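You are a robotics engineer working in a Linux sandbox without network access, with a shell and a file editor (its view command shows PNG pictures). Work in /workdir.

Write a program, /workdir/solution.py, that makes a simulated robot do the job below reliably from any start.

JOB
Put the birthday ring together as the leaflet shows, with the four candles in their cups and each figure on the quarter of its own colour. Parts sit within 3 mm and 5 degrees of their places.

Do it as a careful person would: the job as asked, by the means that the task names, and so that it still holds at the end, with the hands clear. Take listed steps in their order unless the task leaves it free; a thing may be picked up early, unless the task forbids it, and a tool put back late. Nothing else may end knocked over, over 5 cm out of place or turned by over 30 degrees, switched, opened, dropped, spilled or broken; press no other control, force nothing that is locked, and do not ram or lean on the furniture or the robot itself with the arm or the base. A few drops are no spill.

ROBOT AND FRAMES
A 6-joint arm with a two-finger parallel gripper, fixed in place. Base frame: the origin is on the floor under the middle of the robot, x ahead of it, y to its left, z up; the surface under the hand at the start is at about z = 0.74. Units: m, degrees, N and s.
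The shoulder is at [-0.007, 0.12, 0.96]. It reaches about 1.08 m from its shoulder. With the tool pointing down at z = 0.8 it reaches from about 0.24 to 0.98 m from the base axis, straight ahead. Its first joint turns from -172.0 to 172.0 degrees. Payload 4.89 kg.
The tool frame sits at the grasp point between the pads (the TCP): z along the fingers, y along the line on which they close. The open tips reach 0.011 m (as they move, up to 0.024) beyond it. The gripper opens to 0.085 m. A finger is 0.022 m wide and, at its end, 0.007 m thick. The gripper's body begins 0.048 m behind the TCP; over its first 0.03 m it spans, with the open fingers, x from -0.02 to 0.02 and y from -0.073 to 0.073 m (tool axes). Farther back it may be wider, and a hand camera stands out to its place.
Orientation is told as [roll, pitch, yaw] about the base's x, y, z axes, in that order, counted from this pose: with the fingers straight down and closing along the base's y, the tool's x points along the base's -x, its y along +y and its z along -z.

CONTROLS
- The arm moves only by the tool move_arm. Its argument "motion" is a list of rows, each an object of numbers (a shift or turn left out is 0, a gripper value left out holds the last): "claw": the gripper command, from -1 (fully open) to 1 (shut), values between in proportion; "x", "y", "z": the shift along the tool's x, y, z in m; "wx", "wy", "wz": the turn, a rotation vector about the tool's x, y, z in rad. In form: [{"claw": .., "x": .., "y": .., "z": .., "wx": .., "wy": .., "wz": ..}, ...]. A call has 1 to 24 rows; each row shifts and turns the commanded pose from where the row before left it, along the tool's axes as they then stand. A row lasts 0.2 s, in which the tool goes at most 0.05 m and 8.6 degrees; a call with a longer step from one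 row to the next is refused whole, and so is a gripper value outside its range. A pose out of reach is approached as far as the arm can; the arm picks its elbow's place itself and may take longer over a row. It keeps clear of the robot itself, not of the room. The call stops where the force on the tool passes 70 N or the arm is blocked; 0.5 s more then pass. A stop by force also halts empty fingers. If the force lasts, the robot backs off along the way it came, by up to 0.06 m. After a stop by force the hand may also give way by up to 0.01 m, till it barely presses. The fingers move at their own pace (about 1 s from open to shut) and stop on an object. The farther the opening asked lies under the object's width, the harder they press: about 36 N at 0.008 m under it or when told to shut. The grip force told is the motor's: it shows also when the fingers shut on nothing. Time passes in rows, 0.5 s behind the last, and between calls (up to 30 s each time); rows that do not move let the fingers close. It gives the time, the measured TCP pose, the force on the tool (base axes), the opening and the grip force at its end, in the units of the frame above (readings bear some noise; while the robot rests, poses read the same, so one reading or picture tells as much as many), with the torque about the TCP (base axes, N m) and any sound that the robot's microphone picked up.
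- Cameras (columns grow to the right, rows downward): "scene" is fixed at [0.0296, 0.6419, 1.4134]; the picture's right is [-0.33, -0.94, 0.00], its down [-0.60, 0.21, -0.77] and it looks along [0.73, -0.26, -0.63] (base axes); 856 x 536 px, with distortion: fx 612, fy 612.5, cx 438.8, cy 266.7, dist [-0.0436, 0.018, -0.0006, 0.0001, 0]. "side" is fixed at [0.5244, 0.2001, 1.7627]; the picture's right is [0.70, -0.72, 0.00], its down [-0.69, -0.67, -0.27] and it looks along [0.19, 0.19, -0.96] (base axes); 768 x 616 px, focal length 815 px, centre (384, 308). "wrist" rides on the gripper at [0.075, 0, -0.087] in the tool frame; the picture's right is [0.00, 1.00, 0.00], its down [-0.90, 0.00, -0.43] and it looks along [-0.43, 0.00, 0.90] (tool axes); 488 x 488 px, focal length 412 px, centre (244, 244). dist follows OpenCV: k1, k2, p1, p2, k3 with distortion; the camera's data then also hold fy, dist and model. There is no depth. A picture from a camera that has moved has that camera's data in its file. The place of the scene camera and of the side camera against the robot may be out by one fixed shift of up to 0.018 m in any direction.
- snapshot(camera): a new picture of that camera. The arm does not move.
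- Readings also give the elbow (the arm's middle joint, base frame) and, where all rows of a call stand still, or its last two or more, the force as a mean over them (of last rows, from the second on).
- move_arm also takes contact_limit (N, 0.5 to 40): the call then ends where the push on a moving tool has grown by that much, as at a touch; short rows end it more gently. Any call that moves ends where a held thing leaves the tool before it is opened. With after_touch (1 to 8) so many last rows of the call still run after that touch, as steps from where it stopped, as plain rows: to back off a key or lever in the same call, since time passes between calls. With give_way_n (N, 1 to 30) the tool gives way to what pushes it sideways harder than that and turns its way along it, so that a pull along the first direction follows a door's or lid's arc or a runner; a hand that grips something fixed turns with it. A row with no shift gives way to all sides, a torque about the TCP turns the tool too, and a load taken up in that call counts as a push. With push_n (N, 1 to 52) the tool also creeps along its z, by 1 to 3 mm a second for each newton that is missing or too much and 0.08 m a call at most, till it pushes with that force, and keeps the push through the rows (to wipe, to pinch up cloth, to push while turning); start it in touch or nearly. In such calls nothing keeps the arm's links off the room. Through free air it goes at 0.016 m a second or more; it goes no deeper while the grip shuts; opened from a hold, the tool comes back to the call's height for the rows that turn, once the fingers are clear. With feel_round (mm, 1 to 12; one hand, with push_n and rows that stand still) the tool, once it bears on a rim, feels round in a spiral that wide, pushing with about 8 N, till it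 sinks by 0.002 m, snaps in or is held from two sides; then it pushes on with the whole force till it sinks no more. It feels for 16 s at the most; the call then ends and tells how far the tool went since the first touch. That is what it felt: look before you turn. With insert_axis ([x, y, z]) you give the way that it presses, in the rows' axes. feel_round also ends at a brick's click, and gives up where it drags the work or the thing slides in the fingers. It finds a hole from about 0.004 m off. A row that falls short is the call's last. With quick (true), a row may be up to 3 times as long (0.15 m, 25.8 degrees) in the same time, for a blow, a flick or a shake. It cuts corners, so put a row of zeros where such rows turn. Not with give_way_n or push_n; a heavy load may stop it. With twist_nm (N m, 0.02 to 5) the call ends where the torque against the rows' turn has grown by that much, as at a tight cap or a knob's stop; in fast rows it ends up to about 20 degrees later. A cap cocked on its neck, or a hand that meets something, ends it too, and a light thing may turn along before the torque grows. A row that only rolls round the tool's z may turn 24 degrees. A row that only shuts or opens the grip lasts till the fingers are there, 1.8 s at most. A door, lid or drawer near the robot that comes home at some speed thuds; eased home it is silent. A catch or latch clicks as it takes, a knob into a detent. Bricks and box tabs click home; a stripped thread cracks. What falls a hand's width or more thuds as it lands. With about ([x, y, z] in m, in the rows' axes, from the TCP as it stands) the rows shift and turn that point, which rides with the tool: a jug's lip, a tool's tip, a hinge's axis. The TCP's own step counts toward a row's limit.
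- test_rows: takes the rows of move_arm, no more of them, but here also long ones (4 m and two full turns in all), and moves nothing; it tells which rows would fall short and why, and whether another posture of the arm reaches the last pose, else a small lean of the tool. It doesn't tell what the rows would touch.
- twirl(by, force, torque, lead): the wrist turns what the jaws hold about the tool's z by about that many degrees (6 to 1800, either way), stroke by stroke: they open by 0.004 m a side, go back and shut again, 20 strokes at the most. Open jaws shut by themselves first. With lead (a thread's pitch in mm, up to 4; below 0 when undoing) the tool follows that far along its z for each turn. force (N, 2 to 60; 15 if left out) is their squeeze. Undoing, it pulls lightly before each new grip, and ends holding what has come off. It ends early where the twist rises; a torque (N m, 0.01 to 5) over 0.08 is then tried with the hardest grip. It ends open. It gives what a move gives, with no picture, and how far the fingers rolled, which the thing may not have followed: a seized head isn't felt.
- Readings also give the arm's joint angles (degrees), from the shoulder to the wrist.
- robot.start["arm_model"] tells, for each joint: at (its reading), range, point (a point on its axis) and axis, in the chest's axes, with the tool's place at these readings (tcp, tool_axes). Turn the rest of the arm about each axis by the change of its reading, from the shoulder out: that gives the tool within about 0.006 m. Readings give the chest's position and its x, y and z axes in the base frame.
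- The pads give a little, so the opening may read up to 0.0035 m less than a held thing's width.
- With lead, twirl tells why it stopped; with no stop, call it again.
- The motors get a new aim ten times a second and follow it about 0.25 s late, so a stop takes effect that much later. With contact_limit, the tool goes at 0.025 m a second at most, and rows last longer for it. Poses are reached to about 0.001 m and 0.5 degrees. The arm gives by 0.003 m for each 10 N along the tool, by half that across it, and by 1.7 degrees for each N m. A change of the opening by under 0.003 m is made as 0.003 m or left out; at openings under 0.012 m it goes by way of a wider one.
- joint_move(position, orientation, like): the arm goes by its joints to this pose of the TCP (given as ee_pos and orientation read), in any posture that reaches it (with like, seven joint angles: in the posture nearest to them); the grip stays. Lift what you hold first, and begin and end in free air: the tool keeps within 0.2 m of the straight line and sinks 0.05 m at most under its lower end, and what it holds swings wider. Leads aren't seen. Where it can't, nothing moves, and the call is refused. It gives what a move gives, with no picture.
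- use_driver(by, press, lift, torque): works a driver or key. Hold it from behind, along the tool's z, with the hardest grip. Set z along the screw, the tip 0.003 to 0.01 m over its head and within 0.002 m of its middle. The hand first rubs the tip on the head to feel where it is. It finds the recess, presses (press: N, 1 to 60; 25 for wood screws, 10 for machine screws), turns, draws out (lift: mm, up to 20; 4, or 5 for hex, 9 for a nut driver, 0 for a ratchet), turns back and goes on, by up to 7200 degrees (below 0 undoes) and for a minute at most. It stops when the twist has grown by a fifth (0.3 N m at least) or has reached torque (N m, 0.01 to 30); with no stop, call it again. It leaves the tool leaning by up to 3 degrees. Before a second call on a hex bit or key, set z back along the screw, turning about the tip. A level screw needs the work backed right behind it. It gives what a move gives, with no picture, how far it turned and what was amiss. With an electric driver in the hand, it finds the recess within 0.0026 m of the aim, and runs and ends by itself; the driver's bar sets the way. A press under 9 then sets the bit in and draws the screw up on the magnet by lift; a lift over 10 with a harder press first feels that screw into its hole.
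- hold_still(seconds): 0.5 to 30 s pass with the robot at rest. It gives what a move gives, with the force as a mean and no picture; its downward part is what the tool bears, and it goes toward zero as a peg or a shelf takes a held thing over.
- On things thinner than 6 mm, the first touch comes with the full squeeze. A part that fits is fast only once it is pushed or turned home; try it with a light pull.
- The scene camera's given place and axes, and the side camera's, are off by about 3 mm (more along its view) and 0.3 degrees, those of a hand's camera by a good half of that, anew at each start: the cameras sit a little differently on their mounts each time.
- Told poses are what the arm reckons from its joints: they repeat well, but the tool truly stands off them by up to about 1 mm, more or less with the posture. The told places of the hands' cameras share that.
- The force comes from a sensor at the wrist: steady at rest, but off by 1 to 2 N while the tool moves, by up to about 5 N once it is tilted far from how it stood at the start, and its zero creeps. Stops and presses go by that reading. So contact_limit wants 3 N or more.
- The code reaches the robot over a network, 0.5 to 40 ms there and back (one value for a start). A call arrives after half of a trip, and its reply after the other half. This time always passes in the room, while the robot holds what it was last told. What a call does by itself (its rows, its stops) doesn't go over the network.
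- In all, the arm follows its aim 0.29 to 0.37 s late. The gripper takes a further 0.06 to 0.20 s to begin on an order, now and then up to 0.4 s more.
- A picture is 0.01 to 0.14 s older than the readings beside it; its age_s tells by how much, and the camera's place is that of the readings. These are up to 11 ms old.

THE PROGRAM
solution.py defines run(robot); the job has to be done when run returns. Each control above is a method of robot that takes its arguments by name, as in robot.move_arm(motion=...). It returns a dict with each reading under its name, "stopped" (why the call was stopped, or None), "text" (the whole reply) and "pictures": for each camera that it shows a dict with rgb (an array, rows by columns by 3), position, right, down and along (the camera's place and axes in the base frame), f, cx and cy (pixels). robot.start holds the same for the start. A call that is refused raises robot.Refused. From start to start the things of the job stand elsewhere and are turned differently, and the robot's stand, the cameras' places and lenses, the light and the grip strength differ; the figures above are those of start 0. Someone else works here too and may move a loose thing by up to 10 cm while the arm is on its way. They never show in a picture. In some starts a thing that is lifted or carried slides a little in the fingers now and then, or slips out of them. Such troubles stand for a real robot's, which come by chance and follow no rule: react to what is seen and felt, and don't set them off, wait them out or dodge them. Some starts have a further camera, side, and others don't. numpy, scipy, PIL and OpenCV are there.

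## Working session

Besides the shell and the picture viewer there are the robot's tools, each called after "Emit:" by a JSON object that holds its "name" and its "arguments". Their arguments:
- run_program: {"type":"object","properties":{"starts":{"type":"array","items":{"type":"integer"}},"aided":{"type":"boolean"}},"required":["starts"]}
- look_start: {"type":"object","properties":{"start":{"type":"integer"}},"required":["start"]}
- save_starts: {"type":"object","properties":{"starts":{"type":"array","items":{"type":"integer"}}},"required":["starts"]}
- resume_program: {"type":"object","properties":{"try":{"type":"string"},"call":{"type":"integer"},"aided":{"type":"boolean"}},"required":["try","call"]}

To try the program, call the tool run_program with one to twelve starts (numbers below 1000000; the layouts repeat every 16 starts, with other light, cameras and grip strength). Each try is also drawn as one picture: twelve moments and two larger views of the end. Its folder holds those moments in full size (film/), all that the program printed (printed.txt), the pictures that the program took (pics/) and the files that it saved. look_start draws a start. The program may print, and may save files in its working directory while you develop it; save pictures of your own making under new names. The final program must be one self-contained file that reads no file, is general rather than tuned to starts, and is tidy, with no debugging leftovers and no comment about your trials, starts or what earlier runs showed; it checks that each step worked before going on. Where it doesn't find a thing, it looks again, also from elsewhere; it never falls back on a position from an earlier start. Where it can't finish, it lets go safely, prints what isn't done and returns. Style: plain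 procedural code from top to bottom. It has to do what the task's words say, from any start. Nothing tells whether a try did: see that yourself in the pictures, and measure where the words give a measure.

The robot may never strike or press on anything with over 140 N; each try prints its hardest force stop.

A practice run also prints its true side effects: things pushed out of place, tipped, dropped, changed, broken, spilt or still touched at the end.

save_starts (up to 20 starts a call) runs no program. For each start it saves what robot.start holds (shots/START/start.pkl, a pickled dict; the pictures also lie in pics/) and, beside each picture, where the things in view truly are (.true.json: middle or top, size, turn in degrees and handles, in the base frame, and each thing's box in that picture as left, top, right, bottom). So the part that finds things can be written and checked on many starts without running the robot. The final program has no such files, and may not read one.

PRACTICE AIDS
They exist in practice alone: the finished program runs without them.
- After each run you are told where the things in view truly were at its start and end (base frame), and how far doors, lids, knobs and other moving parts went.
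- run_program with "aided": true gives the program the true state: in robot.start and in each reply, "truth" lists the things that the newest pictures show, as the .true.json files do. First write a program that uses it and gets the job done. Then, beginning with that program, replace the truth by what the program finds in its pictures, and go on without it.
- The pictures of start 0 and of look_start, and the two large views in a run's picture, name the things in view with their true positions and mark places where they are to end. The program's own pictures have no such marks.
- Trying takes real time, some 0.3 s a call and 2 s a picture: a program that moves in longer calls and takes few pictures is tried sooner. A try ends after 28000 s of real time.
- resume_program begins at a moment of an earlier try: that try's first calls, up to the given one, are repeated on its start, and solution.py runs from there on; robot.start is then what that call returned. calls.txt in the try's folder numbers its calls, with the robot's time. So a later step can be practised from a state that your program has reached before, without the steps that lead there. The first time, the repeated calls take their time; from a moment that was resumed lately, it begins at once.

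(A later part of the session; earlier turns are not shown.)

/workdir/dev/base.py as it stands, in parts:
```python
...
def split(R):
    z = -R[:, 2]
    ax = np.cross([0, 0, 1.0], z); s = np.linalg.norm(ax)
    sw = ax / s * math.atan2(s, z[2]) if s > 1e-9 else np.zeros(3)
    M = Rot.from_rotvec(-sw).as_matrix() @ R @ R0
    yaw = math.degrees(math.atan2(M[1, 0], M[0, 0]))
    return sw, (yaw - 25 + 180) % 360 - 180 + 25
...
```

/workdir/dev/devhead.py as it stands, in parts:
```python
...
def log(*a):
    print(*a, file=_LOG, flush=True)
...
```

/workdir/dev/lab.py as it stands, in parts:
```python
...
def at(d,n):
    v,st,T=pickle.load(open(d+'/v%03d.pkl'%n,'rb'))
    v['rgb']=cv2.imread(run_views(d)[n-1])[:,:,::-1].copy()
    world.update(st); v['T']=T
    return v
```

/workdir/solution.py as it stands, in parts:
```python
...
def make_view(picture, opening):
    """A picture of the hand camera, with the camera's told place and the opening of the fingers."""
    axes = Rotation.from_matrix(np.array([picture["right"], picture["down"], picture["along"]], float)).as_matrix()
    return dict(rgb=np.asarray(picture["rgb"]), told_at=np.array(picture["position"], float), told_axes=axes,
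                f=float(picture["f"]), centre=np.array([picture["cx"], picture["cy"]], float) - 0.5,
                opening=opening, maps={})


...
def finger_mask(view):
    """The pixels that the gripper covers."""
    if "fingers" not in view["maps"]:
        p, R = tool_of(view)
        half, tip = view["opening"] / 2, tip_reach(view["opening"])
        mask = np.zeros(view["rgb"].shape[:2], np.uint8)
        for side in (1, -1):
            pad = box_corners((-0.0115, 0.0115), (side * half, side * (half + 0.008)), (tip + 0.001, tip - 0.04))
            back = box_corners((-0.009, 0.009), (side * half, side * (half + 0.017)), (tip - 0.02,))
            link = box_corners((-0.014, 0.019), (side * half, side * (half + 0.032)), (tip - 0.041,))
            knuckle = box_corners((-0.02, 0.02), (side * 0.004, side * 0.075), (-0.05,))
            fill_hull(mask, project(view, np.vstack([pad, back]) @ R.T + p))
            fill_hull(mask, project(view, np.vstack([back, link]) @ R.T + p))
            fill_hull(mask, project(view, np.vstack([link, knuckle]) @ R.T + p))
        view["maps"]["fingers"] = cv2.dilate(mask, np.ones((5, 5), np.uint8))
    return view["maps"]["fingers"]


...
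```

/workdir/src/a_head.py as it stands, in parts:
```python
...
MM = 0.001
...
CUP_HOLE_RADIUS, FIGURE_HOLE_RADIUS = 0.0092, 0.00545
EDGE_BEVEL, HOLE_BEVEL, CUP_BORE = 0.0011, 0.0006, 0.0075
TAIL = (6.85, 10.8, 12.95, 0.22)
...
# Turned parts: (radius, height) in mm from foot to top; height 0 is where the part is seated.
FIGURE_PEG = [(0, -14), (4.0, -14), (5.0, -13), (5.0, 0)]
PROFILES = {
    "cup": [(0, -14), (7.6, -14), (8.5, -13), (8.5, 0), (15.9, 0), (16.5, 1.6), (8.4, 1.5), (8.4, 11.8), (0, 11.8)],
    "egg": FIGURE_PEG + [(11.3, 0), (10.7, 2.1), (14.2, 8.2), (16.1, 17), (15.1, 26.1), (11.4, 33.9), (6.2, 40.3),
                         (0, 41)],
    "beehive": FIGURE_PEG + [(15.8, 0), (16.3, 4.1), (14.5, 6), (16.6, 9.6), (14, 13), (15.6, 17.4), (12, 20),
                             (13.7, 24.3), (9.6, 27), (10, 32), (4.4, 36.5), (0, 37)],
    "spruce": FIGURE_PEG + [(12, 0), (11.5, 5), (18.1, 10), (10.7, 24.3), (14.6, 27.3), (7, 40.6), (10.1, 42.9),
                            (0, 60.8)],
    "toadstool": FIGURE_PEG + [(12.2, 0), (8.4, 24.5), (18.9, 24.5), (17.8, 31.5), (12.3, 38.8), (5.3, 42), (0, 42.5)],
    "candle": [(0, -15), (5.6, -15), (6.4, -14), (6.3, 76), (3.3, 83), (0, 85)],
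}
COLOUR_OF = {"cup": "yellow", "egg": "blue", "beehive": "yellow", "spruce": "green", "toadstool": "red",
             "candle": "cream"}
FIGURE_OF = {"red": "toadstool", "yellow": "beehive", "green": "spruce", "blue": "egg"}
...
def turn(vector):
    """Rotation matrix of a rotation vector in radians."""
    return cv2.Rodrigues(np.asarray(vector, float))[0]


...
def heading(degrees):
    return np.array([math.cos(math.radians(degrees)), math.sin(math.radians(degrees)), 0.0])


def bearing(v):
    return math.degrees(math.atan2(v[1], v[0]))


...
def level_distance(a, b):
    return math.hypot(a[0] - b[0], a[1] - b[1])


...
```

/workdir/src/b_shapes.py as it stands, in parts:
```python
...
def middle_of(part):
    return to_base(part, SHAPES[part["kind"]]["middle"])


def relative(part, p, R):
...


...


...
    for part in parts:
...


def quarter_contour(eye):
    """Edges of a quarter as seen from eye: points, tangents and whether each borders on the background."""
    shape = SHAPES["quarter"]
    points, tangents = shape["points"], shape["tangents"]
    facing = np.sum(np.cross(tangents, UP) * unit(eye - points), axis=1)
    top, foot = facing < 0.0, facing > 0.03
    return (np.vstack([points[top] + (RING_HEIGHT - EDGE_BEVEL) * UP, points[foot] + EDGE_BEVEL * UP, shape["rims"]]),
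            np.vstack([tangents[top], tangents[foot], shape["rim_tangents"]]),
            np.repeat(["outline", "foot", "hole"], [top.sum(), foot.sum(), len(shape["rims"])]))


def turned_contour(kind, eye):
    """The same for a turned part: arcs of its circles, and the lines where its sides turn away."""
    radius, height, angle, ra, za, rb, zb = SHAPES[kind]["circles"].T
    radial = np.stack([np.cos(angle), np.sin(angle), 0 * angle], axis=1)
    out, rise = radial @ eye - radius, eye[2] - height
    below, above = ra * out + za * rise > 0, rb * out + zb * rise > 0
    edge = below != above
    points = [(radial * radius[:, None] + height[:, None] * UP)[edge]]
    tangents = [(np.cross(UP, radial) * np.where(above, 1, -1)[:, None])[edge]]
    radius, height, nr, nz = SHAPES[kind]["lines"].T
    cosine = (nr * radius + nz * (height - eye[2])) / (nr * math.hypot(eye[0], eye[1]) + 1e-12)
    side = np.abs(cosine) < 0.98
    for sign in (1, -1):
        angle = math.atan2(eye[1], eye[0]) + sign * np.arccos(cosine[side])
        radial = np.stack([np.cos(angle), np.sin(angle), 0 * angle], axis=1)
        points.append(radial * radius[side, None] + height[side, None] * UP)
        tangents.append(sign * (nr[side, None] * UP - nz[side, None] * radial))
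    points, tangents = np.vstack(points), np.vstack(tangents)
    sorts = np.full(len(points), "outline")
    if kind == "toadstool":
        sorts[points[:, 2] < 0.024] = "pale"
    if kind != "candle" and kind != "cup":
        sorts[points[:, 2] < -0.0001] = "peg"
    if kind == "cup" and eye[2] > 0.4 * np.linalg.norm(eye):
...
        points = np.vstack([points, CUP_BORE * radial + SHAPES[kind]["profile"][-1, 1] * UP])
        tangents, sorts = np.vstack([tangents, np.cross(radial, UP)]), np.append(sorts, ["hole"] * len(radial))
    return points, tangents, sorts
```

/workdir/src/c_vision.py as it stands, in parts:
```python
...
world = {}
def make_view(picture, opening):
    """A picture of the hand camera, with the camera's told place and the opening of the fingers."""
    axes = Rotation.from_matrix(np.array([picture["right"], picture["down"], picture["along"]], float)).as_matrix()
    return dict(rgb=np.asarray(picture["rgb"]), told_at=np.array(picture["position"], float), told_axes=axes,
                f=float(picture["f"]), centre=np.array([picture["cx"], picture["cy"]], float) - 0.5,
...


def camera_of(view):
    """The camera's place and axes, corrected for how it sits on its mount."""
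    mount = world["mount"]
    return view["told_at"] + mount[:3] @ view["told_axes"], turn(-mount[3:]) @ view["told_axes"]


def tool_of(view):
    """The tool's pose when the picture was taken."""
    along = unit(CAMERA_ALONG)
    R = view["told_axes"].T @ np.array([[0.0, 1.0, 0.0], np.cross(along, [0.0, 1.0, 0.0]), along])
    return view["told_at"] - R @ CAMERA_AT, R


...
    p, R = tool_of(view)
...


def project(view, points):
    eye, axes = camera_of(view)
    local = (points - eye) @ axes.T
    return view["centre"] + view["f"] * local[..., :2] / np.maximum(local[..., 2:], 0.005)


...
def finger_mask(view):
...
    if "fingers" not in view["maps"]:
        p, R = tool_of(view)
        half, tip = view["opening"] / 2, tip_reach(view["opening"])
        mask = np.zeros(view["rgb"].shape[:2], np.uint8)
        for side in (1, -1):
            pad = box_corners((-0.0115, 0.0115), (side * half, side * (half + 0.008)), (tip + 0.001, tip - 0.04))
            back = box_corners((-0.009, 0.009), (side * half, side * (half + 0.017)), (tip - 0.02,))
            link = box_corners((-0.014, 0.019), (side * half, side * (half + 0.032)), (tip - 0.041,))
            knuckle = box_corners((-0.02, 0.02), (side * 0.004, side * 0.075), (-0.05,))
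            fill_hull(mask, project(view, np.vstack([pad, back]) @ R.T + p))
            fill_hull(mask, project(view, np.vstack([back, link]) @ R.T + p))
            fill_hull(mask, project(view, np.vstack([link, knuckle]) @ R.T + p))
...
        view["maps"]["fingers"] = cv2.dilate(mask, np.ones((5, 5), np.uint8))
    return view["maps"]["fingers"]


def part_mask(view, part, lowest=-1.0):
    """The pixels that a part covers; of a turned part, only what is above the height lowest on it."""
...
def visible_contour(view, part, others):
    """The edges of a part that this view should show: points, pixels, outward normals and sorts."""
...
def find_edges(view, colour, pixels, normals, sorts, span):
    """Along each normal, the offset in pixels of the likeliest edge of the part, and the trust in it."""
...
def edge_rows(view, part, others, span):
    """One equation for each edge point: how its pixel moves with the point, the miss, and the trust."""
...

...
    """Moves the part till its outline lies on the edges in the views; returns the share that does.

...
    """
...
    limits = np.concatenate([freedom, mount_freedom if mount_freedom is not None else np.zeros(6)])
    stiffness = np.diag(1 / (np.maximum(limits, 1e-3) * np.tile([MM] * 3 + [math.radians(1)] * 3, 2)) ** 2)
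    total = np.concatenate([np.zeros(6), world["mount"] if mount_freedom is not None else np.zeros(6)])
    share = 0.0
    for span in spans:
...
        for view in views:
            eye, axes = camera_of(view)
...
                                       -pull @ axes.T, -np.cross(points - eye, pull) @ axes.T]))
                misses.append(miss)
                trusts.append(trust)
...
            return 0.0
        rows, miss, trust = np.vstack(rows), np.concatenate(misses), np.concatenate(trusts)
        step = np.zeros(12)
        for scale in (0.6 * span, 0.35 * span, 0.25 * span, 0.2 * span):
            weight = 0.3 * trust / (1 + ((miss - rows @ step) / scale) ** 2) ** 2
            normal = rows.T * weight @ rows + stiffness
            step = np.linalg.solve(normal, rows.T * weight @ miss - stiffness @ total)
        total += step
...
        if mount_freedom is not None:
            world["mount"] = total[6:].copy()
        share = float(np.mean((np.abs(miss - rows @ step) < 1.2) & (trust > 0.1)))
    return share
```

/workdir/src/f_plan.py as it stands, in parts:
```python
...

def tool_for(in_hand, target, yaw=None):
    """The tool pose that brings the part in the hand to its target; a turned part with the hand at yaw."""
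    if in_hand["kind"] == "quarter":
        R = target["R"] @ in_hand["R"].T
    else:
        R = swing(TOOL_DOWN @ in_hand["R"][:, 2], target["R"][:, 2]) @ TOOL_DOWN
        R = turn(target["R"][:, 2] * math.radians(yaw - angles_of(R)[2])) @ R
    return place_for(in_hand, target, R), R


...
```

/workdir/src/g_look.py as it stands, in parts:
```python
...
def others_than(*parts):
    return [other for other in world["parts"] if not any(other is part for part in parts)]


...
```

View /workdir/start0/pics/000_scene.png

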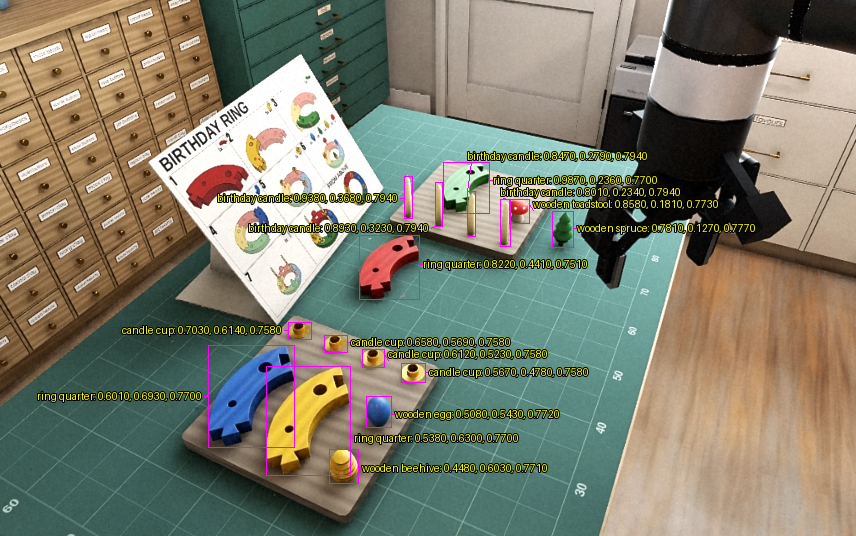

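```bash
cd /workdir; cp -r src /tmp/src_bak_1; python3 - <<'E'
import re
def sub(f,a,b,n=1):
    s=open(f).read(); assert s.count(a)>=1,(f,a); 
    if n==1: assert s.count(a)==1,(f,a,s.count(a))
    open(f,'w').write(s.replace(a,b))
sub('src/a_head.py','0.0011, 0.0006, 0.0071','0.0011, 0.0006, 0.0075')
sub('src/b_shapes.py','''        radial = np.array([heading(a) for a in range(0, 360, 9)])
''','''        radial = np.array([heading(bearing(eye) + a) for a in range(-117, 118, 9)])
''')
sub('src/b_shapes.py','''def quarter_contour(eye):''','''def relative(part, p, R):
    """The part in the frame that stands at p with axes R."""
    return dict(part, p=(part["p"] - p) @ R, R=R.T @ part["R"])


def carried_to(part, p, R):
    """A part given in some frame, when that frame stands at p with axes R."""
    return dict(part, p=p + R @ part["p"], R=R @ part["R"])


def move_along(parts, before, after):
    """Moves the parts as a frame has moved from one pose to another."""
    for part in parts:
        part.update(carried_to(relative(part, before["p"], before["R"]), after["p"], after["R"]))


def quarter_contour(eye):''')
s=open('src/f_plan.py').read()
i=s.index('def relative('); j=s.index('def tool_for(')
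open('src/f_plan.py','w').write(s[:i]+s[j:])
sub('src/c_vision.py','''                opening=opening, maps={})''','''                opening=opening, load=None, maps={})''')
sub('src/c_vision.py','''    """The pixels that the gripper covers."""''','''    """The pixels that the gripper covers, with what it carries."""''')
sub('src/c_vision.py','''        view["maps"]["fingers"] = cv2.dilate(''','''        if view["load"] is not None:
            mask |= cv2.dilate(part_mask(view, carried_to(view["load"], p, R)), np.ones((5, 5), np.uint8))
        view["maps"]["fingers"] = cv2.dilate(''')
s=open('src/c_vision.py').read()
i=s.index('def fit_part(')
s=s[:i]+'''def fit_part(part, views, freedom, others=(), spans=(8, 5, 3, 2), joined=(), mount_freedom=None):
    """Moves the part till its outline lies on the edges in the views; returns the share that does.

    freedom is how far it may shift (mm) and turn (degrees) along and about the three axes. The joined
    parts are fitted with it as one piece. With mount_freedom, the camera's seat is found at the same time.
    """
    group = [part, *joined]
    limits = np.concatenate([freedom, mount_freedom if mount_freedom is not None else np.zeros(6)])
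    stiffness = np.diag(1 / (np.maximum(limits, 1e-3) * np.tile([MM] * 3 + [math.radians(1)] * 3, 2)) ** 2)
    total = np.concatenate([np.zeros(6), world["mount"] if mount_freedom is not None else np.zeros(6)])
    share = 0.0
    for span in spans:
        pivot, rows, misses, trusts = np.mean([middle_of(member) for member in group], axis=0), [], [], []
        for view in views:
            eye, axes = camera_of(view)
            for member in group:
                hiding = [other for other in [*others, *group] if other is not member]
                points, pull, miss, trust = edge_rows(view, member, hiding, span)
                rows.append(np.hstack([pull, np.cross(points - pivot, pull),
                                       -pull @ axes.T, -np.cross(points - eye, pull) @ axes.T]))
                misses.append(miss)
                trusts.append(trust)
        part["seen"] = sum(len(miss) for miss in misses)
        if part["seen"] < 12:
            return 0.0
        rows, miss, trust = np.vstack(rows), np.concatenate(misses), np.concatenate(trusts)
        step = np.zeros(12)
        for scale in (0.6 * span, 0.35 * span, 0.25 * span, 0.2 * span):
            weight = 0.3 * trust / (1 + ((miss - rows @ step) / scale) ** 2) ** 2
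            normal = rows.T * weight @ rows + stiffness
            step = np.linalg.solve(normal, rows.T * weight @ miss - stiffness @ total)
        total += step
        move_along(group, dict(p=pivot, R=np.eye(3)), dict(p=pivot + step[:3], R=turn(step[3:6])))
        if mount_freedom is not None:
            world["mount"] = total[6:].copy()
        share = float(np.mean((np.abs(miss - rows @ step) < 1.2) & (trust > 0.1)))
    return share
'''
s=s.replace('''def project(view, points):''','''def seen_from_tool(view):
    """The view in the tool's own frame, with nothing masked but the fingers."""
    p, R = tool_of(view)
    return dict(view, told_at=(view["told_at"] - p) @ R, told_axes=view["told_axes"] @ R, load=None, maps={})


def project(view, points):''')
open('src/c_vision.py','w').write(s)
E
grep -n "sunk" src/f_plan.py src/e_move.py; cat dev/t6.py; sed -n 1,60p runs/010_start13/log.txt | cut -c1-220
```

```text
exec(open('/workdir/dev/lab.py').read())
print({k:[(round(a),round(b*1000)) for a,b in resting_poses(k)] for k in PROFILES})
for d in sorted(glob.glob(sys.argv[1])):
    T=true_parts(pickle.load(open(d+'/truth.pkl','rb')))
    vs=[load(f) for f in sorted(glob.glob(d+'/sw*.pkl'))]
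    world['map_corner']=np.array([0.65,0.38])-CELL*CELLS/2
    t=time.time(); balance_colours(vs); map_table(vs); t1=time.time()
    parts=[]
    for c in RING_ORDER:
        q=find_quarter(vs,c,parts)
        if q: parts.append(q)
    t2=time.time()
    parts+=find_small_parts(vs,['cup']*4+['candle']*4+list(FIGURE_OF.values()),parts)
    print(d,len(parts),'t %.1f %.1f %.1f'%(t1-t,t2-t1,time.time()-t2),[(c[:2].round(3).tolist(),round(bearing(a[:,0]))) for c,a in world['boards']+[world['leaflet']]])
    o=[]
    for q in parts:
        e=min(np.linalg.norm(middle_of(q)-middle_of(t)) for t in T if name_of(t)==name_of(q))
        o.append('%s %.2f e%.0f%s'%(name_of(q)[:5],q['share'],e*1000,'' if q.get('sunk') or q['kind']=='quarter' else ' TILT%.0f'%tilt_of(q['R'])))
    print('   ',' | '.join(o))
  move 24 {} t 5.6 [ 0.4833 -0.005   1.0083] [0.1, 0.3, -2.7] err [ 0.23 -0.13 -0.69] [0.12 0.29 0.48] F [0.3, 0.7, -0.1] [-0.1, 0.05, -0.01] w 0.0852 0.0 
  move 2 {} t 6.8 [ 0.4995 -0.0288  1.0092] [0.0, 0.3, -3.3] err [ 0.34  0.11 -0.8 ] [0.02 0.3  0.01] F [0.1, 0.6, 0.1] [-0.08, 0.03, 0.0] w 0.0852 0.1 
 picture 1
  move 9 {} t 9.3 [0.4608 0.1939 1.009 ] [-0.2, 0.0, 22.8] err [-0.56  1.06 -0.97] [-0.18 -0.08  0.11] F [0.1, -0.1, -0.5] [0.03, 0.01, 0.01] w 0.0852 0.1 
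 picture 2
  move 9 {} t 11.9 [0.3295 0.3758 1.0092] [0.2, -0.2, 48.8] err [-0.63  0.22 -0.83] [0.28 0.02 0.12] F [-0.2, -0.4, -0.1] [0.06, -0.04, 0.0] w 0.0852 0.1 
 picture 3
  move 9 {} t 14.5 [0.1311 0.4821 1.0093] [-0.2, 0.0, 74.7] err [-1.  -0.1 -0.7] [-0.05 -0.19  0.01] F [0.7, 0.5, 0.3] [-0.06, 0.1, 0.01] w 0.0852 0.1 
 picture 4
  move 9 {} t 17.1 [0.1885 0.6949 1.0091] [-0.1, 0.0, 74.7] err [-1.71  0.43 -0.85] [-0.03 -0.1   0.01] F [-0.1, 0.2, -0.3] [-0.03, -0.03, -0.01] w 0.0852 0.0 
 picture 5
  move 7 {} t 19.3 [0.3403 0.6338 1.0093] [0.3, -0.1, 61.6] err [-1.25 -0.07 -0.72] [ 0.23  0.22 -0.09] F [0.2, 0.5, 0.0] [-0.07, 0.02, 0.01] w 0.0852 0.1 
 picture 6
  move 7 {} t 21.5 [0.4744 0.5403 1.0094] [0.0, -0.1, 48.9] err [-0.97 -0.44 -0.61] [ 0.08 -0.07  0.21] F [-0.2, 0.9, 0.1] [-0.13, -0.01, -0.01] w 0.0852 0.1 
 picture 7
  move 7 {} t 23.6 [0.5837 0.4199 1.0093] [0.0, 0.2, 35.7] err [-1.13 -0.12 -0.7 ] [-0.12  0.16  0.01] F [-0.1, 0.9, 0.0] [-0.14, 0.0, -0.01] w 0.0852 0.1 
 picture 8
  move 7 {} t 25.8 [0.6634 0.2778 1.0091] [0.0, -0.1, 22.7] err [-0.93  0.16 -0.89] [ 0.04 -0.09  0.01] F [-0.2, 0.1, -0.2] [-0.01, -0.04, 0.0] w 0.0852 0.1 
 picture 9
  move 7 {} t 28.0 [0.7089 0.1217 1.0086] [0.1, -0.1, 9.7] err [-0.88  0.57 -1.37] [ 0.12 -0.08  0.01] F [-0.2, 1.0, -0.4] [-0.13, -0.02, 0.0] w 0.0852 0.0 
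 picture 10
  move 7 {} t 30.2 [ 0.718  -0.0414  1.0088] [0.2, 0.1, -3.5] err [-0.83  0.24 -1.22] [ 0.21  0.09 -0.19] F [0.0, 1.0, 0.1] [-0.14, 0.01, 0.01] w 0.0852 0.0 
 picture 11
  move 4 {} t 31.8 [ 0.7576 -0.0433  1.0091] [0.2, -15.0, -3.5] err [-1.15  0.66 -0.87] [ 0.19 -0.01 -0.13] F [-0.8, 0.2, 0.6] [-0.03, -0.08, -0.02] w 0.0852 0.1 
 picture 12
  move 7 {} t 34.0 [0.7482 0.1283 1.0092] [0.0, -15.0, 9.7] err [-1.    0.47 -0.77] [-0.    0.    0.01] F [0.3, -0.2, 0.5] [0.03, 0.08, 0.0] w 0.0852 0.0 
 picture 13
  move 7 {} t 36.1 [0.7005 0.2937 1.009 ] [0.2, -15.1, 22.6] err [-0.73  0.63 -0.96] [ 0.22 -0.02 -0.03] F [0.1, 0.2, 0.5] [-0.04, 0.04, -0.02] w 0.0852 0.0 
 picture 14
  move 7 {} t 38.3 [0.6168 0.4445 1.0089] [-0.2, -15.0, 35.7] err [-0.53  1.14 -1.06] [-0.16 -0.11 -0.04] F [0.7, 0.0, 0.3] [0.0, 0.12, 0.01] w 0.0852 0.1 
 picture 15
  move 7 {} t 40.5 [0.501  0.5719 1.0093] [-0.1, -14.9, 48.8] err [-0.79  1.11 -0.66] [-0.14 -0.01  0.09] F [0.5, 0.6, 0.7] [-0.08, 0.09, -0.01] w 0.0852 0.0 
 picture 16
  move 7 {} t 42.7 [0.3601 0.6704 1.0097] [0.1, -14.9, 61.4] err [-0.38  1.36 -0.26] [-0.04  0.13 -0.26] F [0.3, -0.1, 0.8] [0.01, 0.07, 0.01] w 0.0852 0.0 
 picture 17
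  move 7 {} t 44.9 [0.2    0.7351 1.0095] [-0.3, -14.8, 74.8] err [-0.69  2.13 -0.46] [-0.27 -0.23  0.04] F [0.5, 0.0, 0.7] [-0.02, 0.07, 0.0] w 0.0852 0.1 
 picture 18
boards [(array([0.82217498, 0.20649954, 0.74      ]), array([[ 0.72537437, -0.68835458,  0.        ],
       [ 0.68835458,  0.72537437,  0.        ],
       [ 0.        ,  0.        ,  1.        ]])), (array([0.41717498, 0.62049954, 0.74      ]), array([[ 0.74314483, -0.66913061,  0.        ],
       [ 0.66913061,  0.74314483,  0.        ],
       [ 0.        ,  0.        ,  1.        ]]))] (array([0.77717498, 0.51849954, 0.74      ]), array([[ 0.66503866,  0.74680893,  0.        ],
       [-0.74680893,  0.66503866,  0.        ],
       [ 0.        ,  0.        ,  1.        ]]))
  refit cup p [0.4212 0.6118 0.781 ] tilt 0.0 yaw -167.92 share 0.00 seen 396 moved [0. 0. 0.] TRUE err [-46.8  85.8  21.9] tilt 0 yaw -47.0
  refit toadstool p [0.6495 0.5041 0.762 ] tilt 0.0 yaw 149.53 share 0.03 seen 594 moved [-0.12  0.06 -0.  ] TRUE err [-100.5  348.1    3.3] tilt 0 yaw -46.0
  refit beehive p [0.3748 0.663  0.781 ] tilt 0.0 yaw 58.21 share 0.10 seen 749 moved [0.37 0.63 0.  ] TRUE err [68.8 50.  21.5] tilt 0 yaw -47.0
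  refit spruce p [0.8565 0.2387 0.781 ] tilt 0.0 yaw -118.22 share 0.09 seen 773 moved [0.29 0.73 0.  ] TRUE err [ 43.5 146.7  22.4] tilt 0 yaw -46.0
  refit egg p [0.4408 0.7239 0.781 ] tilt 0.0 yaw -28.32 share 0.04 seen 563 moved [ 0.02 -0.06 -0.  ] TRUE err [ 76.8 173.9  22.5] tilt 0 yaw -47.0
 stock red quarter p [0.5947 0.4328 0.74  ] tilt 0.0 yaw -60.15 None 0.91 TRUE err [-0.5 -0.1 -0. ] tilt 0 yaw -60.0
 stock yellow quarter p [0.3368 0.5806 0.759 ] tilt 0.0 yaw -47.21 None 0.93 TRUE err [-1.1 -0.7 -0. ] tilt 0 yaw -47.0
 stock green quarter p [0.8204 0.1554 0.759 ] tilt 0.0 yaw -45.92 None 0.92 TRUE err [-0.8  0.4  0. ] tilt 0 yaw -46.0
 stock blue quarter p [0.4032 0.6422 0.759 ] tilt 0.0 yaw -47.24 None 0.91 TRUE err [-1.7 -0.2 -0. ] tilt 0 yaw -47.0
 stock toadstool p [0.7489 0.1567 0.759 ] tilt 0.0 yaw 52.35 True 0.89 TRUE err [-1.1  0.7  0.2] tilt 0 yaw -46.0
 stock beehive p [0.3051 0.612  0.759 ] tilt 0.0 yaw -146.55 True 0.89 TRUE err [-0.9 -1.  -0.5] tilt 0 yaw -47.0
 stock cup p [0.7568 0.8521 0.7553] tilt 5.5 yaw 152.33 False 0.56 TRUE err [194.9 239.1  -3.8] tilt 0 yaw -47.0
 stock cup p [0.5132 0.5693 0.759 ] tilt 0.0 yaw 117.91 True 0.96 TRUE err [-1.8 -0.7 -0.1] tilt 0 yaw -47.0
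 stock cup p [0.56   0.6129 0.759 ] tilt 0.0 yaw 46.03 True 0.97 TRUE err [-2.  -0.1 -0.1] tilt 0 yaw -47.0
 stock cup p [0.4663 0.5257 0.759 ] tilt 0.0 yaw -164.55 True 0.95 TRUE err [-1.7 -0.3 -0.1] tilt 0 yaw -47.0
 stock spruce p [0.8115 0.0924 0.759 ] tilt 0.0 yaw 119.86 True 0.96 TRUE err [-1.5  0.4  0.4] tilt 0 yaw -46.0
```

```bash
cd /workdir; grep -n -E "STEP|SET|FELT|in hand|close" runs/010_start3/log.txt | cut -c1-260
```

```text
64:STEP quarter red red quarter p [0.6402 0.4653 0.74  ] tilt 0.0 yaw -51.95 0.0 (0, 0, 90) seat [0.5102 0.3353 0.74  ] time 39.5 5.883704039
71:  close red quarter p [0.6387 0.4671 0.7399] tilt 0.0 yaw -51.88 0.8348968105065666 TRUE err [-3.   0.8 -0.1] tilt 0 yaw -52.0 [ -1.28 -89.36  25.23]
74:  in hand red quarter share 0.76 seen 174 [ -0.06 -27.23  25.05] [-0.   -0.    1.14] TRUE err [-2.5  1.4  0.2] tilt 0 yaw -53.0 | free 0.75 [ -0.23 -26.96  25.15] [-0.51 -0.33  0.91]
78:  in hand red quarter share 0.84 seen 178 [ -0.11 -27.38  25.05] [-0.   -0.    0.11] TRUE err [-3.2  0.3 -0.1] tilt 0 yaw -52.0 | free 0.89 [ -0.29 -27.45  25.18] [ 0.31 -0.4  -0.06]
84:SET quarter red True left [ 0.45 -0.32  0.19] F [0.  0.2 0.6]
119:STEP quarter yellow yellow quarter p [0.3674 0.6108 0.759 ] tilt 0.0 yaw -46.50 0.0 (0, 0, 90) seat [0.5133 0.3345 0.74  ] time 90.7 7.813072491
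127:  close yellow quarter p [0.3676 0.6111 0.7592] tilt 0.0 yaw -46.62 0.8640776699029126 TRUE err [-0.9  0.4  0.2] tilt 0 yaw -47.0 [ -0.26 -89.18  24.37]
130:  in hand yellow quarter share 0.89 seen 148 [  0.09 -25.89  24.05] [ 0.    0.   -0.03] TRUE err [-1.4  0.4  0.3] tilt 0 yaw -47.0 | free 0.84 [  0.   -25.76  23.66] [-0.26 -0.28 -0.04]
134:  in hand yellow quarter share 0.89 seen 149 [  0.08 -25.91  24.05] [ 0.  0. -0.] TRUE err [-0.6 -0.  -0.1] tilt 0 yaw 38.0 | free 0.90 [  0.04 -25.83  23.57] [-0.17 -0.3   0.06]
139:SET quarter yellow True left [ 0.14 -0.26  0.23] F [0.3 0.5 0.5]
144:STEP quarter green green quarter p [0.8316 0.2118 0.759 ] tilt 0.0 yaw -44.67 0.0 (0, 0, 90) seat [0.5133 0.3344 0.74  ] time 124.0 8.35982748
151:  close green quarter p [0.8313 0.2112 0.7592] tilt 0.0 yaw -44.53 0.8254901960784313 TRUE err [-1.3  0.6  0.2] tilt 0 yaw -45.0 [ -0.7  -89.66  23.64]
154:  in hand green quarter share 0.78 seen 147 [ -0.6  -26.05  23.78] [-0.  -0.   0.1] TRUE err [-1.3  0.6  0.4] tilt 0 yaw -45.0 | free 0.93 [ -0.83 -26.03  23.44] [-0.12 -0.65  0.03]
159:  in hand green quarter share 0.96 seen 150 [ -0.53 -25.98  23.78] [ 0.    0.   -0.06] TRUE err [-0.5  0.4  0.2] tilt 0 yaw 128.0 | free 0.95 [ -0.62 -25.85  23.5 ] [-0.21 -0.25 -0.11]
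166:SET quarter green True left [-0.67 -0.62  0.41] F [-0.1  0.   0.3]
171:STEP quarter blue blue quarter p [0.4328 0.6727 0.759 ] tilt 0.0 yaw -46.36 0.0 (0, 0, 90) seat [0.513  0.3342 0.74  ] time 159.4 9.130862297
179:  close blue quarter p [0.4331 0.6728 0.7591] tilt 0.0 yaw -46.58 0.8568702290076335 TRUE err [-0.5  0.1  0.1] tilt 0 yaw -47.0 [  0.09 -89.72  25.47]
182:  in hand blue quarter share 0.84 seen 153 [  0.42 -25.85  25.27] [0.   0.   0.02] TRUE err [-1.3  0.3  0.2] tilt 0 yaw -47.0 | free 0.86 [  0.12 -25.76  24.4 ] [-0.14 -0.85 -0.06]
186:  in hand blue quarter share 0.77 seen 153 [  0.43 -25.87  25.27] [0.   0.   0.05] TRUE err [-0.5  0.8  0.4] tilt 0 yaw -142.0 | free 0.87 [  0.34 -25.72  24.86] [-0.23 -0.31 -0.04]
193:SET quarter blue True left [-0.03  0.53  0.31] F [-0.7  0.   0.6]
198:STEP cup red cup p [0.5912 0.647  0.759 ] tilt 0.0 yaw 67.41 0.005163192712682985 (45, 0, 0) seat [0.5999 0.3591 0.762 ] time 192.8 9.691883437
206:  close cup p [0.5913 0.6458 0.7595] tilt 0.1 yaw -83.99 0.8691099476439791 TRUE err [-0.7  0.8  0.4] tilt 0 yaw -47.0 [-0.04 -0.82 26.81]
209:  in hand cup share 0.83 seen 48 [-0.5  -0.72 40.81] [ 0. -0. -0.] TRUE err [0.6 0.2 0.3] tilt 0 yaw -47.0 | free 0.92 [ 0.23 -0.27 39.65] [-0.01 -0.11 -0.  ]
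213:  in hand cup share 0.92 seen 51 [-0.53 -0.49 40.81] [ 0. -0.  0.] TRUE err [-0.5  0.4  0.8] tilt 0 yaw -77.0 | free 1.00 [ 0.13 -0.24 39.7 ] [-0.02 -0.2  -0.  ]
220:SET cup red True left [-0.38 -0.03 11.57] F [0.2 0.2 0.1]
222:  in hand cup share 0.90 seen 51 [-0.6  -0.39 40.81] [-0. -0.  0.] TRUE err [-0.1  0.7  0.4] tilt 0 yaw -77.0 | free 1.00 [-0.04 -0.16 39.92] [ 0.07 -0.21  0.  ]
224:FELT left [-1.48 -2.93 -0.94] F [ 4.4 -1.7  9.3]
229:STEP cup yellow cup p [0.5975 0.3563 0.762 ] tilt 0.0 yaw 164.25 0.00162662562139775 (30, 0, 0) seat [0.4887 0.4208 0.762 ] time 239.7 10.247105477
236:  close cup p [0.5974 0.3559 0.7629] tilt 0.3 yaw -154.78 0.9846153846153847 TRUE err [-0.6 -0.1  0.8] tilt 0 yaw -79.0 [ 0.09  0.16 27.38]
239:  in hand cup share 1.00 seen 51 [ 0.06 -0.08 41.38] [-0. -0.  0.] TRUE err [-0.5  0.7  0.9] tilt 0 yaw -79.0 | free 0.98 [ 0.4  -0.06 40.82] [ 0.    0.01 -0.  ]
243:  in hand cup share 0.38 seen 53 [ 0.98  0.2  41.38] [ 0. -0.  0.] TRUE err [-0.5  0.9  0.5] tilt 0 yaw 175.0 | free 0.88 [-0.51 -0.16 43.88] [-0.03  1.    0.  ]
252:SET cup yellow True left [0.06 0.5  0.98] F [0.1 0.3 0.6]
257:STEP cup green cup p [0.5435 0.603  0.759 ] tilt 0.0 yaw 86.79 0.005944852833829714 (45, 0, 0) seat [0.4259 0.3092 0.762 ] time 267.3 10.671327897
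264:  close cup p [0.5449 0.602  0.7593] tilt 0.1 yaw -68.97 0.8505154639175257 TRUE err [-0.1  1.   0.2] tilt 0 yaw -47.0 [ 0.12 -0.87 27.83]
267:  in hand cup share 0.82 seen 51 [ 0.06 -0.43 41.83] [ 0. -0.  0.] TRUE err [0.7 0.3 0.2] tilt 0 yaw -47.0 | free 0.98 [ 0.92 -0.25 40.2 ] [ 0.01  0.05 -0.  ]
271:  in hand cup share 0.79 seen 52 [ 0.06 -0.3  41.83] [ 0. -0.  0.] TRUE err [-0.2  0.6  0. ] tilt 1 yaw -75.0 | free 0.98 [ 0.81 -0.18 40.23] [ 0.06 -0.12  0.  ]
280:SET cup green True left [ 0.52  0.36 14.15] F [0.2 0.2 0.4]
282:  in hand cup share 0.73 seen 52 [ 0.09 -0.1  41.83] [ 0. -0.  0.] TRUE err [0.2 0.9 0. ] tilt 0 yaw -75.0 | free 0.98 [ 0.98 -0.12 40.05] [0.08 0.07 0.  ]
284:FELT left [-1.49  2.26 -0.26] F [0.2 0.  0.6]
289:STEP cup blue cup p [0.4972 0.5583 0.759 ] tilt 0.0 yaw 141.13 0.006623283999482112 (45, 0, 0) seat [0.5374 0.2467 0.762 ] time 299.9 11.158505977
296:  close cup p [0.4982 0.5579 0.7595] tilt 0.1 yaw -71.46 0.8636363636363636 TRUE err [0.2 0.9 0.4] tilt 0 yaw -47.0 [-0.78 -0.33 28.34]
299:  in hand cup share 0.94 seen 50 [-0.84 -0.45 42.34] [-0. -0.  0.] TRUE err [ 0.3 -0.1  0.4] tilt 0 yaw -47.0 | free 0.96 [-0.16 -0.24 41.17] [-0.04  0.06  0.  ]
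303:  in hand cup share 0.92 seen 53 [-0.91 -0.47 42.34] [ 0. -0.  0.] TRUE err [-0.1  0.9  0.3] tilt 0 yaw 15.0 | free 0.96 [-0.21 -0.28 41.17] [-0.04  0.09  0.  ]
311:SET cup blue True left [ 0.13 -0.18 13.74] F [-0.3  0.3  0.1]
313:  in hand cup share 0.90 seen 52 [-0.84 -0.31 42.34] [ 0. -0.  0.] TRUE err [-0.6  1.4  0.9] tilt 0 yaw 16.0 | free 0.96 [-0.32 -0.18 41.29] [ 0.04 -0.16  0.  ]
315:FELT left [-1.37 -0.67 -0.96] F [-0.1 -0.1  0.3]
320:STEP toadstool red toadstool p [0.7599 0.2109 0.759 ] tilt 0.0 yaw -167.68 0.00101711224045971 (15, 0, 0) seat [0.5554 0.4126 0.762 ] time 330.9 11.583166849
327:  close toadstool p [0.7607 0.2104 0.7599] tilt 0.1 yaw -178.28 0.8954703832752613 TRUE err [-0.4  0.4  1.1] tilt 0 yaw -45.0 [-0.96 -0.13 35.  ]
330:  in hand toadstool share 0.89 seen 100 [-1.04 -0.13 49.  ] [ 0. -0.  0.] TRUE err [-0.4  0.3  1.4] tilt 0 yaw -45.0 | free 0.91 [-1.27 -0.19 48.49] [ 0.01 -1.07  0.  ]
335:  in hand toadstool share 0.80 seen 103 [-1.16 -0.11 49.  ] [ 0.  0. -0.] TRUE err [-0.7  0.8  1.6] tilt 0 yaw -180.0 | free 0.90 [-1.06 -0.1  48.28] [-0.07 -0.89 -0.  ]
345:SET toadstool red True left [-0.02  0.39  1.16] F [-0.3  0.3  0.2]
350:STEP beehive yellow beehive p [0.3352 0.6428 0.759 ] tilt 0.0 yaw 102.74 0.004915552111085504 (60, 0, 0) seat [0.4345 0.3812 0.762 ] time 364.8 12.519681451
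358:  close beehive p [0.3356 0.6423 0.7603] tilt 0.2 yaw 76.62 0.8768768768768769 TRUE err [-0.4  0.4  0.8] tilt 0 yaw -47.0 [ 0.12 -0.   24.02]
361:  in hand beehive share 0.77 seen 84 [ 0.07 -0.1  38.02] [ 0.01  0.   -0.  ] TRUE err [-0.2  0.4  0.9] tilt 0 yaw -47.0 | free 0.82 [ 0.24 -0.13 37.68] [ 0.19 -0.13  0.  ]
365:  in hand beehive share 0.79 seen 82 [ 0.07  0.1  38.02] [-0.  0. -0.] TRUE err [-0.9  0.2  1.6] tilt 0 yaw -138.0 | free 0.79 [ 0.37  0.05 37.38] [-0.08 -0.17 -0.  ]
375:SET beehive yellow True left [-0.08 -0.18  1.36] F [0.  0.3 0.6]
380:STEP spruce green spruce p [0.8248 0.1483 0.759 ] tilt 0.0 yaw -64.91 0.009610136121628556 (15, 0, 0) seat [0.4687 0.2553 0.762 ] time 398.3 13.054328384
387:  close spruce p [0.8249 0.1472 0.7596] tilt 0.2 yaw 20.16 0.7944785276073619 TRUE err [-1.   0.3  1. ] tilt 0 yaw -45.0 [ 2.47 -0.95 25.52]
390:  in hand spruce share 0.54 seen 118 [ 2.72 -0.32 39.52] [ 0. -0. -0.] TRUE err [-0.4 -0.1  1.1] tilt 0 yaw -44.0 | free 0.70 [ 3.4  -0.4  37.55] [ 0.14 -0.49 -0.  ]
394:  in hand spruce share 0.55 seen 122 [ 2.66 -0.63 39.52] [-0.04  0.    0.  ] TRUE err [-0.5 -0.1  0.6] tilt 0 yaw 3.0 | free 0.71 [ 3.25 -0.12 37.94] [-0.07 -0.39 -0.01]
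404:SET spruce green True left [ 0.05  0.11 14.55] F [0.1 0.1 0.3]
406:  in hand spruce share 0.42 seen 122 [ 2.6  -0.82 39.52] [ 0.  0. -0.] TRUE err [-0.3  0.4  1. ] tilt 0 yaw 4.0 | free 0.70 [ 3.37 -0.31 37.53] [ 0.07 -0.58 -0.01]
408:FELT left [-1.55  1.41  0.45] F [0.  0.1 0.4]
413:STEP egg blue egg p [0.3934 0.5808 0.759 ] tilt 0.0 yaw 98.37 0.0082293155671847 (60, 0, 0) seat [0.5897 0.2892 0.762 ] time 431.9 13.611154052
420:  close egg p [0.394  0.5805 0.7598] tilt 0.1 yaw 81.75 0.8295081967213115 TRUE err [-0.   0.5  1.3] tilt 0 yaw -47.0 [-0.8  -1.62 28.52]
423:  in hand egg share 0.57 seen 102 [-0.81 -0.99 42.52] [-0.01  0.    0.  ] TRUE err [ 0.4 -0.1  0.4] tilt 2 yaw -47.0 | free 0.74 [ 0.39 -0.94 40.  ] [ 0.91 -0.8   0.02]
427:  in hand egg share 0.61 seen 108 [-1.54  0.17 42.52] [0.01 0.   0.  ] TRUE err [-1.7  0.6  0.5] tilt 2 yaw 43.0 | free 0.74 [-0.17 -0.41 41.06] [ 0.53 -0.11 -0.  ]
437:SET egg blue True left [-0.73 -0.24 12.17] F [-0.1  0.5  0.2]
439:  in hand egg share 0.62 seen 108 [-1.65  0.04 42.52] [-0. -0. -0.] TRUE err [-2.3  0.4  0.7] tilt 2 yaw 43.0 | free 0.65 [-0.23 -0.18 41.03] [ 0.26 -0.27 -0.01]
441:FELT left [-1.33 -3.43 -0.03] F [ 3.7 -0.9  8.1]
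```

```bash
cd /workdir; cat > dev/t13.py <<'E'
exec(open('/workdir/dev/lab.py').read())
import re
res={}
for d in ['runs/010_start13','runs/010_start3']:
    L=open(d+'/log.txt').read().split('\n'); last=0
    for l in L:
        m=re.match(r' picture (\d+)',l)
        if m: last=int(m.group(1))
        if l.startswith('  close') and 'quarter' not in l:
            kind=l.split()[1]
            out=[]
            for n in (last-1,last):
                v=at(d,n); v['load']=None
                q=min([p for p in world['parts'] if p['kind']==kind],key=lambda p:level_distance(p['p'],tool_of(v)[0]))
                z0=0.759 if q['p'][2]<0.7605 else 0.762
                o=others_than(q)
                a=dict(q); a['p']=np.append(q['p'][:2],z0); a['R']=np.eye(3); s=fit_part(a,[v],[3,3,0,0,0,0],o,(8,5,3,2,2))
                pts,px,nn,so=visible_contour(v,a,o); mi,tr=find_edges(v,a['colour'],px,nn,so,2)
                dist=np.linalg.norm(middle_of(a)-v['told_at'])
                b=dict(a); s2=fit_part(b,[v],[6,6,6,0,0,0],o,(5,3,2,2))
                ok=(tr>0.3)&(so=='outline')
                out.append('s %.2f/%.2f dz %.2f mean miss px %.2f mm %.2f hole %.2f xy %s'%(s,s2,(b['p'][2]-z0)*1000,mi[ok].mean(),mi[ok].mean()*dist/v['f']*1000,mi[so=='hole'].mean() if (so=='hole').any() else 0,((a['p'][:2]*1000)%10).round(2)))
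            print(kind,' || '.join(out))
E
python3 dev/t13.py | sort
```

```text
beehive s 0.73/0.86 dz 2.49 mean miss px 0.77 mm 0.34 hole 0.00 xy [6.06 2.88] || s 0.60/0.92 dz 1.95 mean miss px 0.53 mm 0.16 hole 0.00 xy [6.38 2.84]
cup s 1.00/0.98 dz 1.52 mean miss px 0.29 mm 0.14 hole 0.04 xy [3.96 0.18] || s 0.83/0.98 dz 1.41 mean miss px 0.41 mm 0.14 hole -0.60 xy [4.05 0.63]
cup s 1.00/0.98 dz 1.69 mean miss px 0.32 mm 0.15 hole 0.04 xy [7.39 6.59] || s 0.97/0.98 dz 1.13 mean miss px 0.39 mm 0.13 hole -0.52 xy [7.42 7.11]
cup s 1.00/0.98 dz 1.96 mean miss px 0.36 mm 0.17 hole -0.14 xy [7.81 7.69] || s 0.71/0.98 dz 1.98 mean miss px 0.64 mm 0.22 hole -0.73 xy [8.39 8.25]
cup s 1.00/0.99 dz 1.54 mean miss px 0.30 mm 0.14 hole 0.05 xy [1.09 3.98] || s 0.82/0.96 dz 1.42 mean miss px 0.48 mm 0.16 hole -0.65 xy [1.2  4.38]
cup s 1.00/1.00 dz 1.68 mean miss px 0.32 mm 0.15 hole -0.20 xy [1.2  5.64] || s 0.64/0.97 dz 2.05 mean miss px 0.72 mm 0.24 hole -0.81 xy [1.59 6.45]
cup s 1.00/1.00 dz 1.94 mean miss px 0.35 mm 0.16 hole -0.26 xy [4.5  1.92] || s 0.69/0.98 dz 2.17 mean miss px 0.69 mm 0.23 hole -0.77 xy [5.06 2.18]
cup s 1.00/1.00 dz 2.32 mean miss px 0.44 mm 0.21 hole -0.16 xy [7.47 5.93] || s 0.76/0.95 dz 2.00 mean miss px 0.82 mm 0.27 hole -0.42 xy [7.76 5.77]
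egg s 0.78/0.99 dz 2.60 mean miss px 0.47 mm 0.21 hole 0.00 xy [3.97 0.46] || s 0.68/0.91 dz 1.95 mean miss px 0.31 mm 0.10 hole 0.00 xy [4.34 0.68]
spruce s 0.87/0.94 dz 1.42 mean miss px 0.19 mm 0.08 hole 0.00 xy [5.48 7.4 ] || s 0.68/0.80 dz 2.33 mean miss px 0.43 mm 0.12 hole 0.00 xy [5.21 7.21]
toadstool s 0.91/0.93 dz -0.09 mean miss px 0.07 mm 0.03 hole 0.00 xy [0.72 0.44] || s 0.67/0.84 dz 1.66 mean miss px 0.42 mm 0.13 hole 0.00 xy [1.56 0.28]
```

```bash
cd /workdir; python3 - <<'E'
s=open('src/a_head.py').read()
i=s.index('FIGURE_PEG = '); j=s.index('COLOUR_OF = ')
s=s[:i]+'''FIGURE_PEG = [(0, -14), (4.0, -14), (5.0, -13), (5.0, 0)]
PROFILES = {
    "cup": [(0, -14), (7.6, -14), (8.5, -13), (8.5, 0), (16.1, 0), (16.7, 1.7), (8.5, 1.6), (8.5, 12), (0, 12)],
    "egg": FIGURE_PEG + [(11.5, 0), (10.9, 2.1), (14.4, 8.2), (16.3, 17), (15.35, 26.2), (11.65, 34.1), (6.4, 40.5),
                         (0, 41.3)],
    "beehive": FIGURE_PEG + [(16.1, 0), (16.6, 4.1), (14.8, 6), (16.9, 9.6), (14.3, 13), (15.9, 17.4), (12.3, 20),
                             (14, 24.4), (9.9, 27), (10.3, 32.1), (4.6, 36.7), (0, 37.3)],
    "spruce": FIGURE_PEG + [(12.2, 0), (11.7, 5), (18.35, 10), (10.9, 24.3), (14.85, 27.3), (7.2, 40.6),
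                            (10.3, 42.9), (0, 61.2)],
    "toadstool": FIGURE_PEG + [(12.3, 0), (8.5, 24.5), (19.05, 24.5), (17.95, 31.5), (12.4, 38.9), (5.4, 42.1),
                               (0, 42.6)],
    "candle": [(0, -15), (5.6, -15), (6.4, -14), (6.3, 76), (3.3, 83), (0, 85)],
}
'''+s[j:]
open('src/a_head.py','w').write(s)
E
python3 dev/t13.py | sort
```

```text
beehive s 0.89/0.88 dz -0.28 mean miss px 0.18 mm 0.08 hole 0.00 xy [5.77 2.8 ] || s 0.89/0.94 dz 0.36 mean miss px 0.28 mm 0.09 hole 0.00 xy [6.24 3.24]
cup s 0.99/0.99 dz -0.19 mean miss px -0.05 mm -0.02 hole -0.30 xy [7.88 7.83] || s 0.89/0.94 dz 0.50 mean miss px 0.08 mm 0.03 hole -1.00 xy [8.61 8.09]
cup s 0.99/0.99 dz -0.43 mean miss px -0.10 mm -0.05 hole -0.05 xy [7.41 6.62] || s 0.94/0.95 dz -0.35 mean miss px -0.17 mm -0.06 hole -0.63 xy [7.29 7.2 ]
cup s 0.99/0.99 dz -0.58 mean miss px -0.12 mm -0.06 hole 0.01 xy [1.06 4.02] || s 0.95/0.96 dz -0.03 mean miss px -0.09 mm -0.03 hole -0.64 xy [1.29 4.14]
cup s 0.99/0.99 dz -0.64 mean miss px -0.14 mm -0.07 hole -0.04 xy [3.98 0.2 ] || s 0.99/0.99 dz -0.05 mean miss px -0.13 mm -0.04 hole -0.58 xy [4.13 0.37]
cup s 1.00/1.00 dz -0.23 mean miss px -0.06 mm -0.03 hole -0.43 xy [4.63 1.98] || s 0.87/0.94 dz 0.75 mean miss px 0.21 mm 0.07 hole -1.00 xy [5.31 2.06]
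cup s 1.00/1.00 dz -0.52 mean miss px -0.11 mm -0.05 hole -0.36 xy [1.27 5.74] || s 0.87/0.89 dz 0.58 mean miss px 0.19 mm 0.06 hole -1.01 xy [1.83 6.3 ]
cup s 1.00/1.00 dz 0.17 mean miss px 0.03 mm 0.01 hole -0.35 xy [7.56 6.11] || s 0.92/0.92 dz 0.57 mean miss px 0.22 mm 0.07 hole -0.80 xy [7.89 6.05]
egg s 1.00/1.00 dz 0.54 mean miss px 0.03 mm 0.01 hole 0.00 xy [4.13 0.68] || s 0.86/0.90 dz 0.80 mean miss px 0.41 mm 0.13 hole 0.00 xy [4.36 1.06]
spruce s 0.93/0.96 dz -0.16 mean miss px -0.20 mm -0.08 hole 0.00 xy [5.24 7.43] || s 0.74/0.80 dz 1.40 mean miss px 0.30 mm 0.08 hole 0.00 xy [5.46 7.38]
toadstool s 0.86/0.91 dz -1.24 mean miss px -0.20 mm -0.09 hole 0.00 xy [0.98 0.5 ] || s 0.85/0.91 dz 0.91 mean miss px 0.34 mm 0.11 hole 0.00 xy [1.35 0.57]
```

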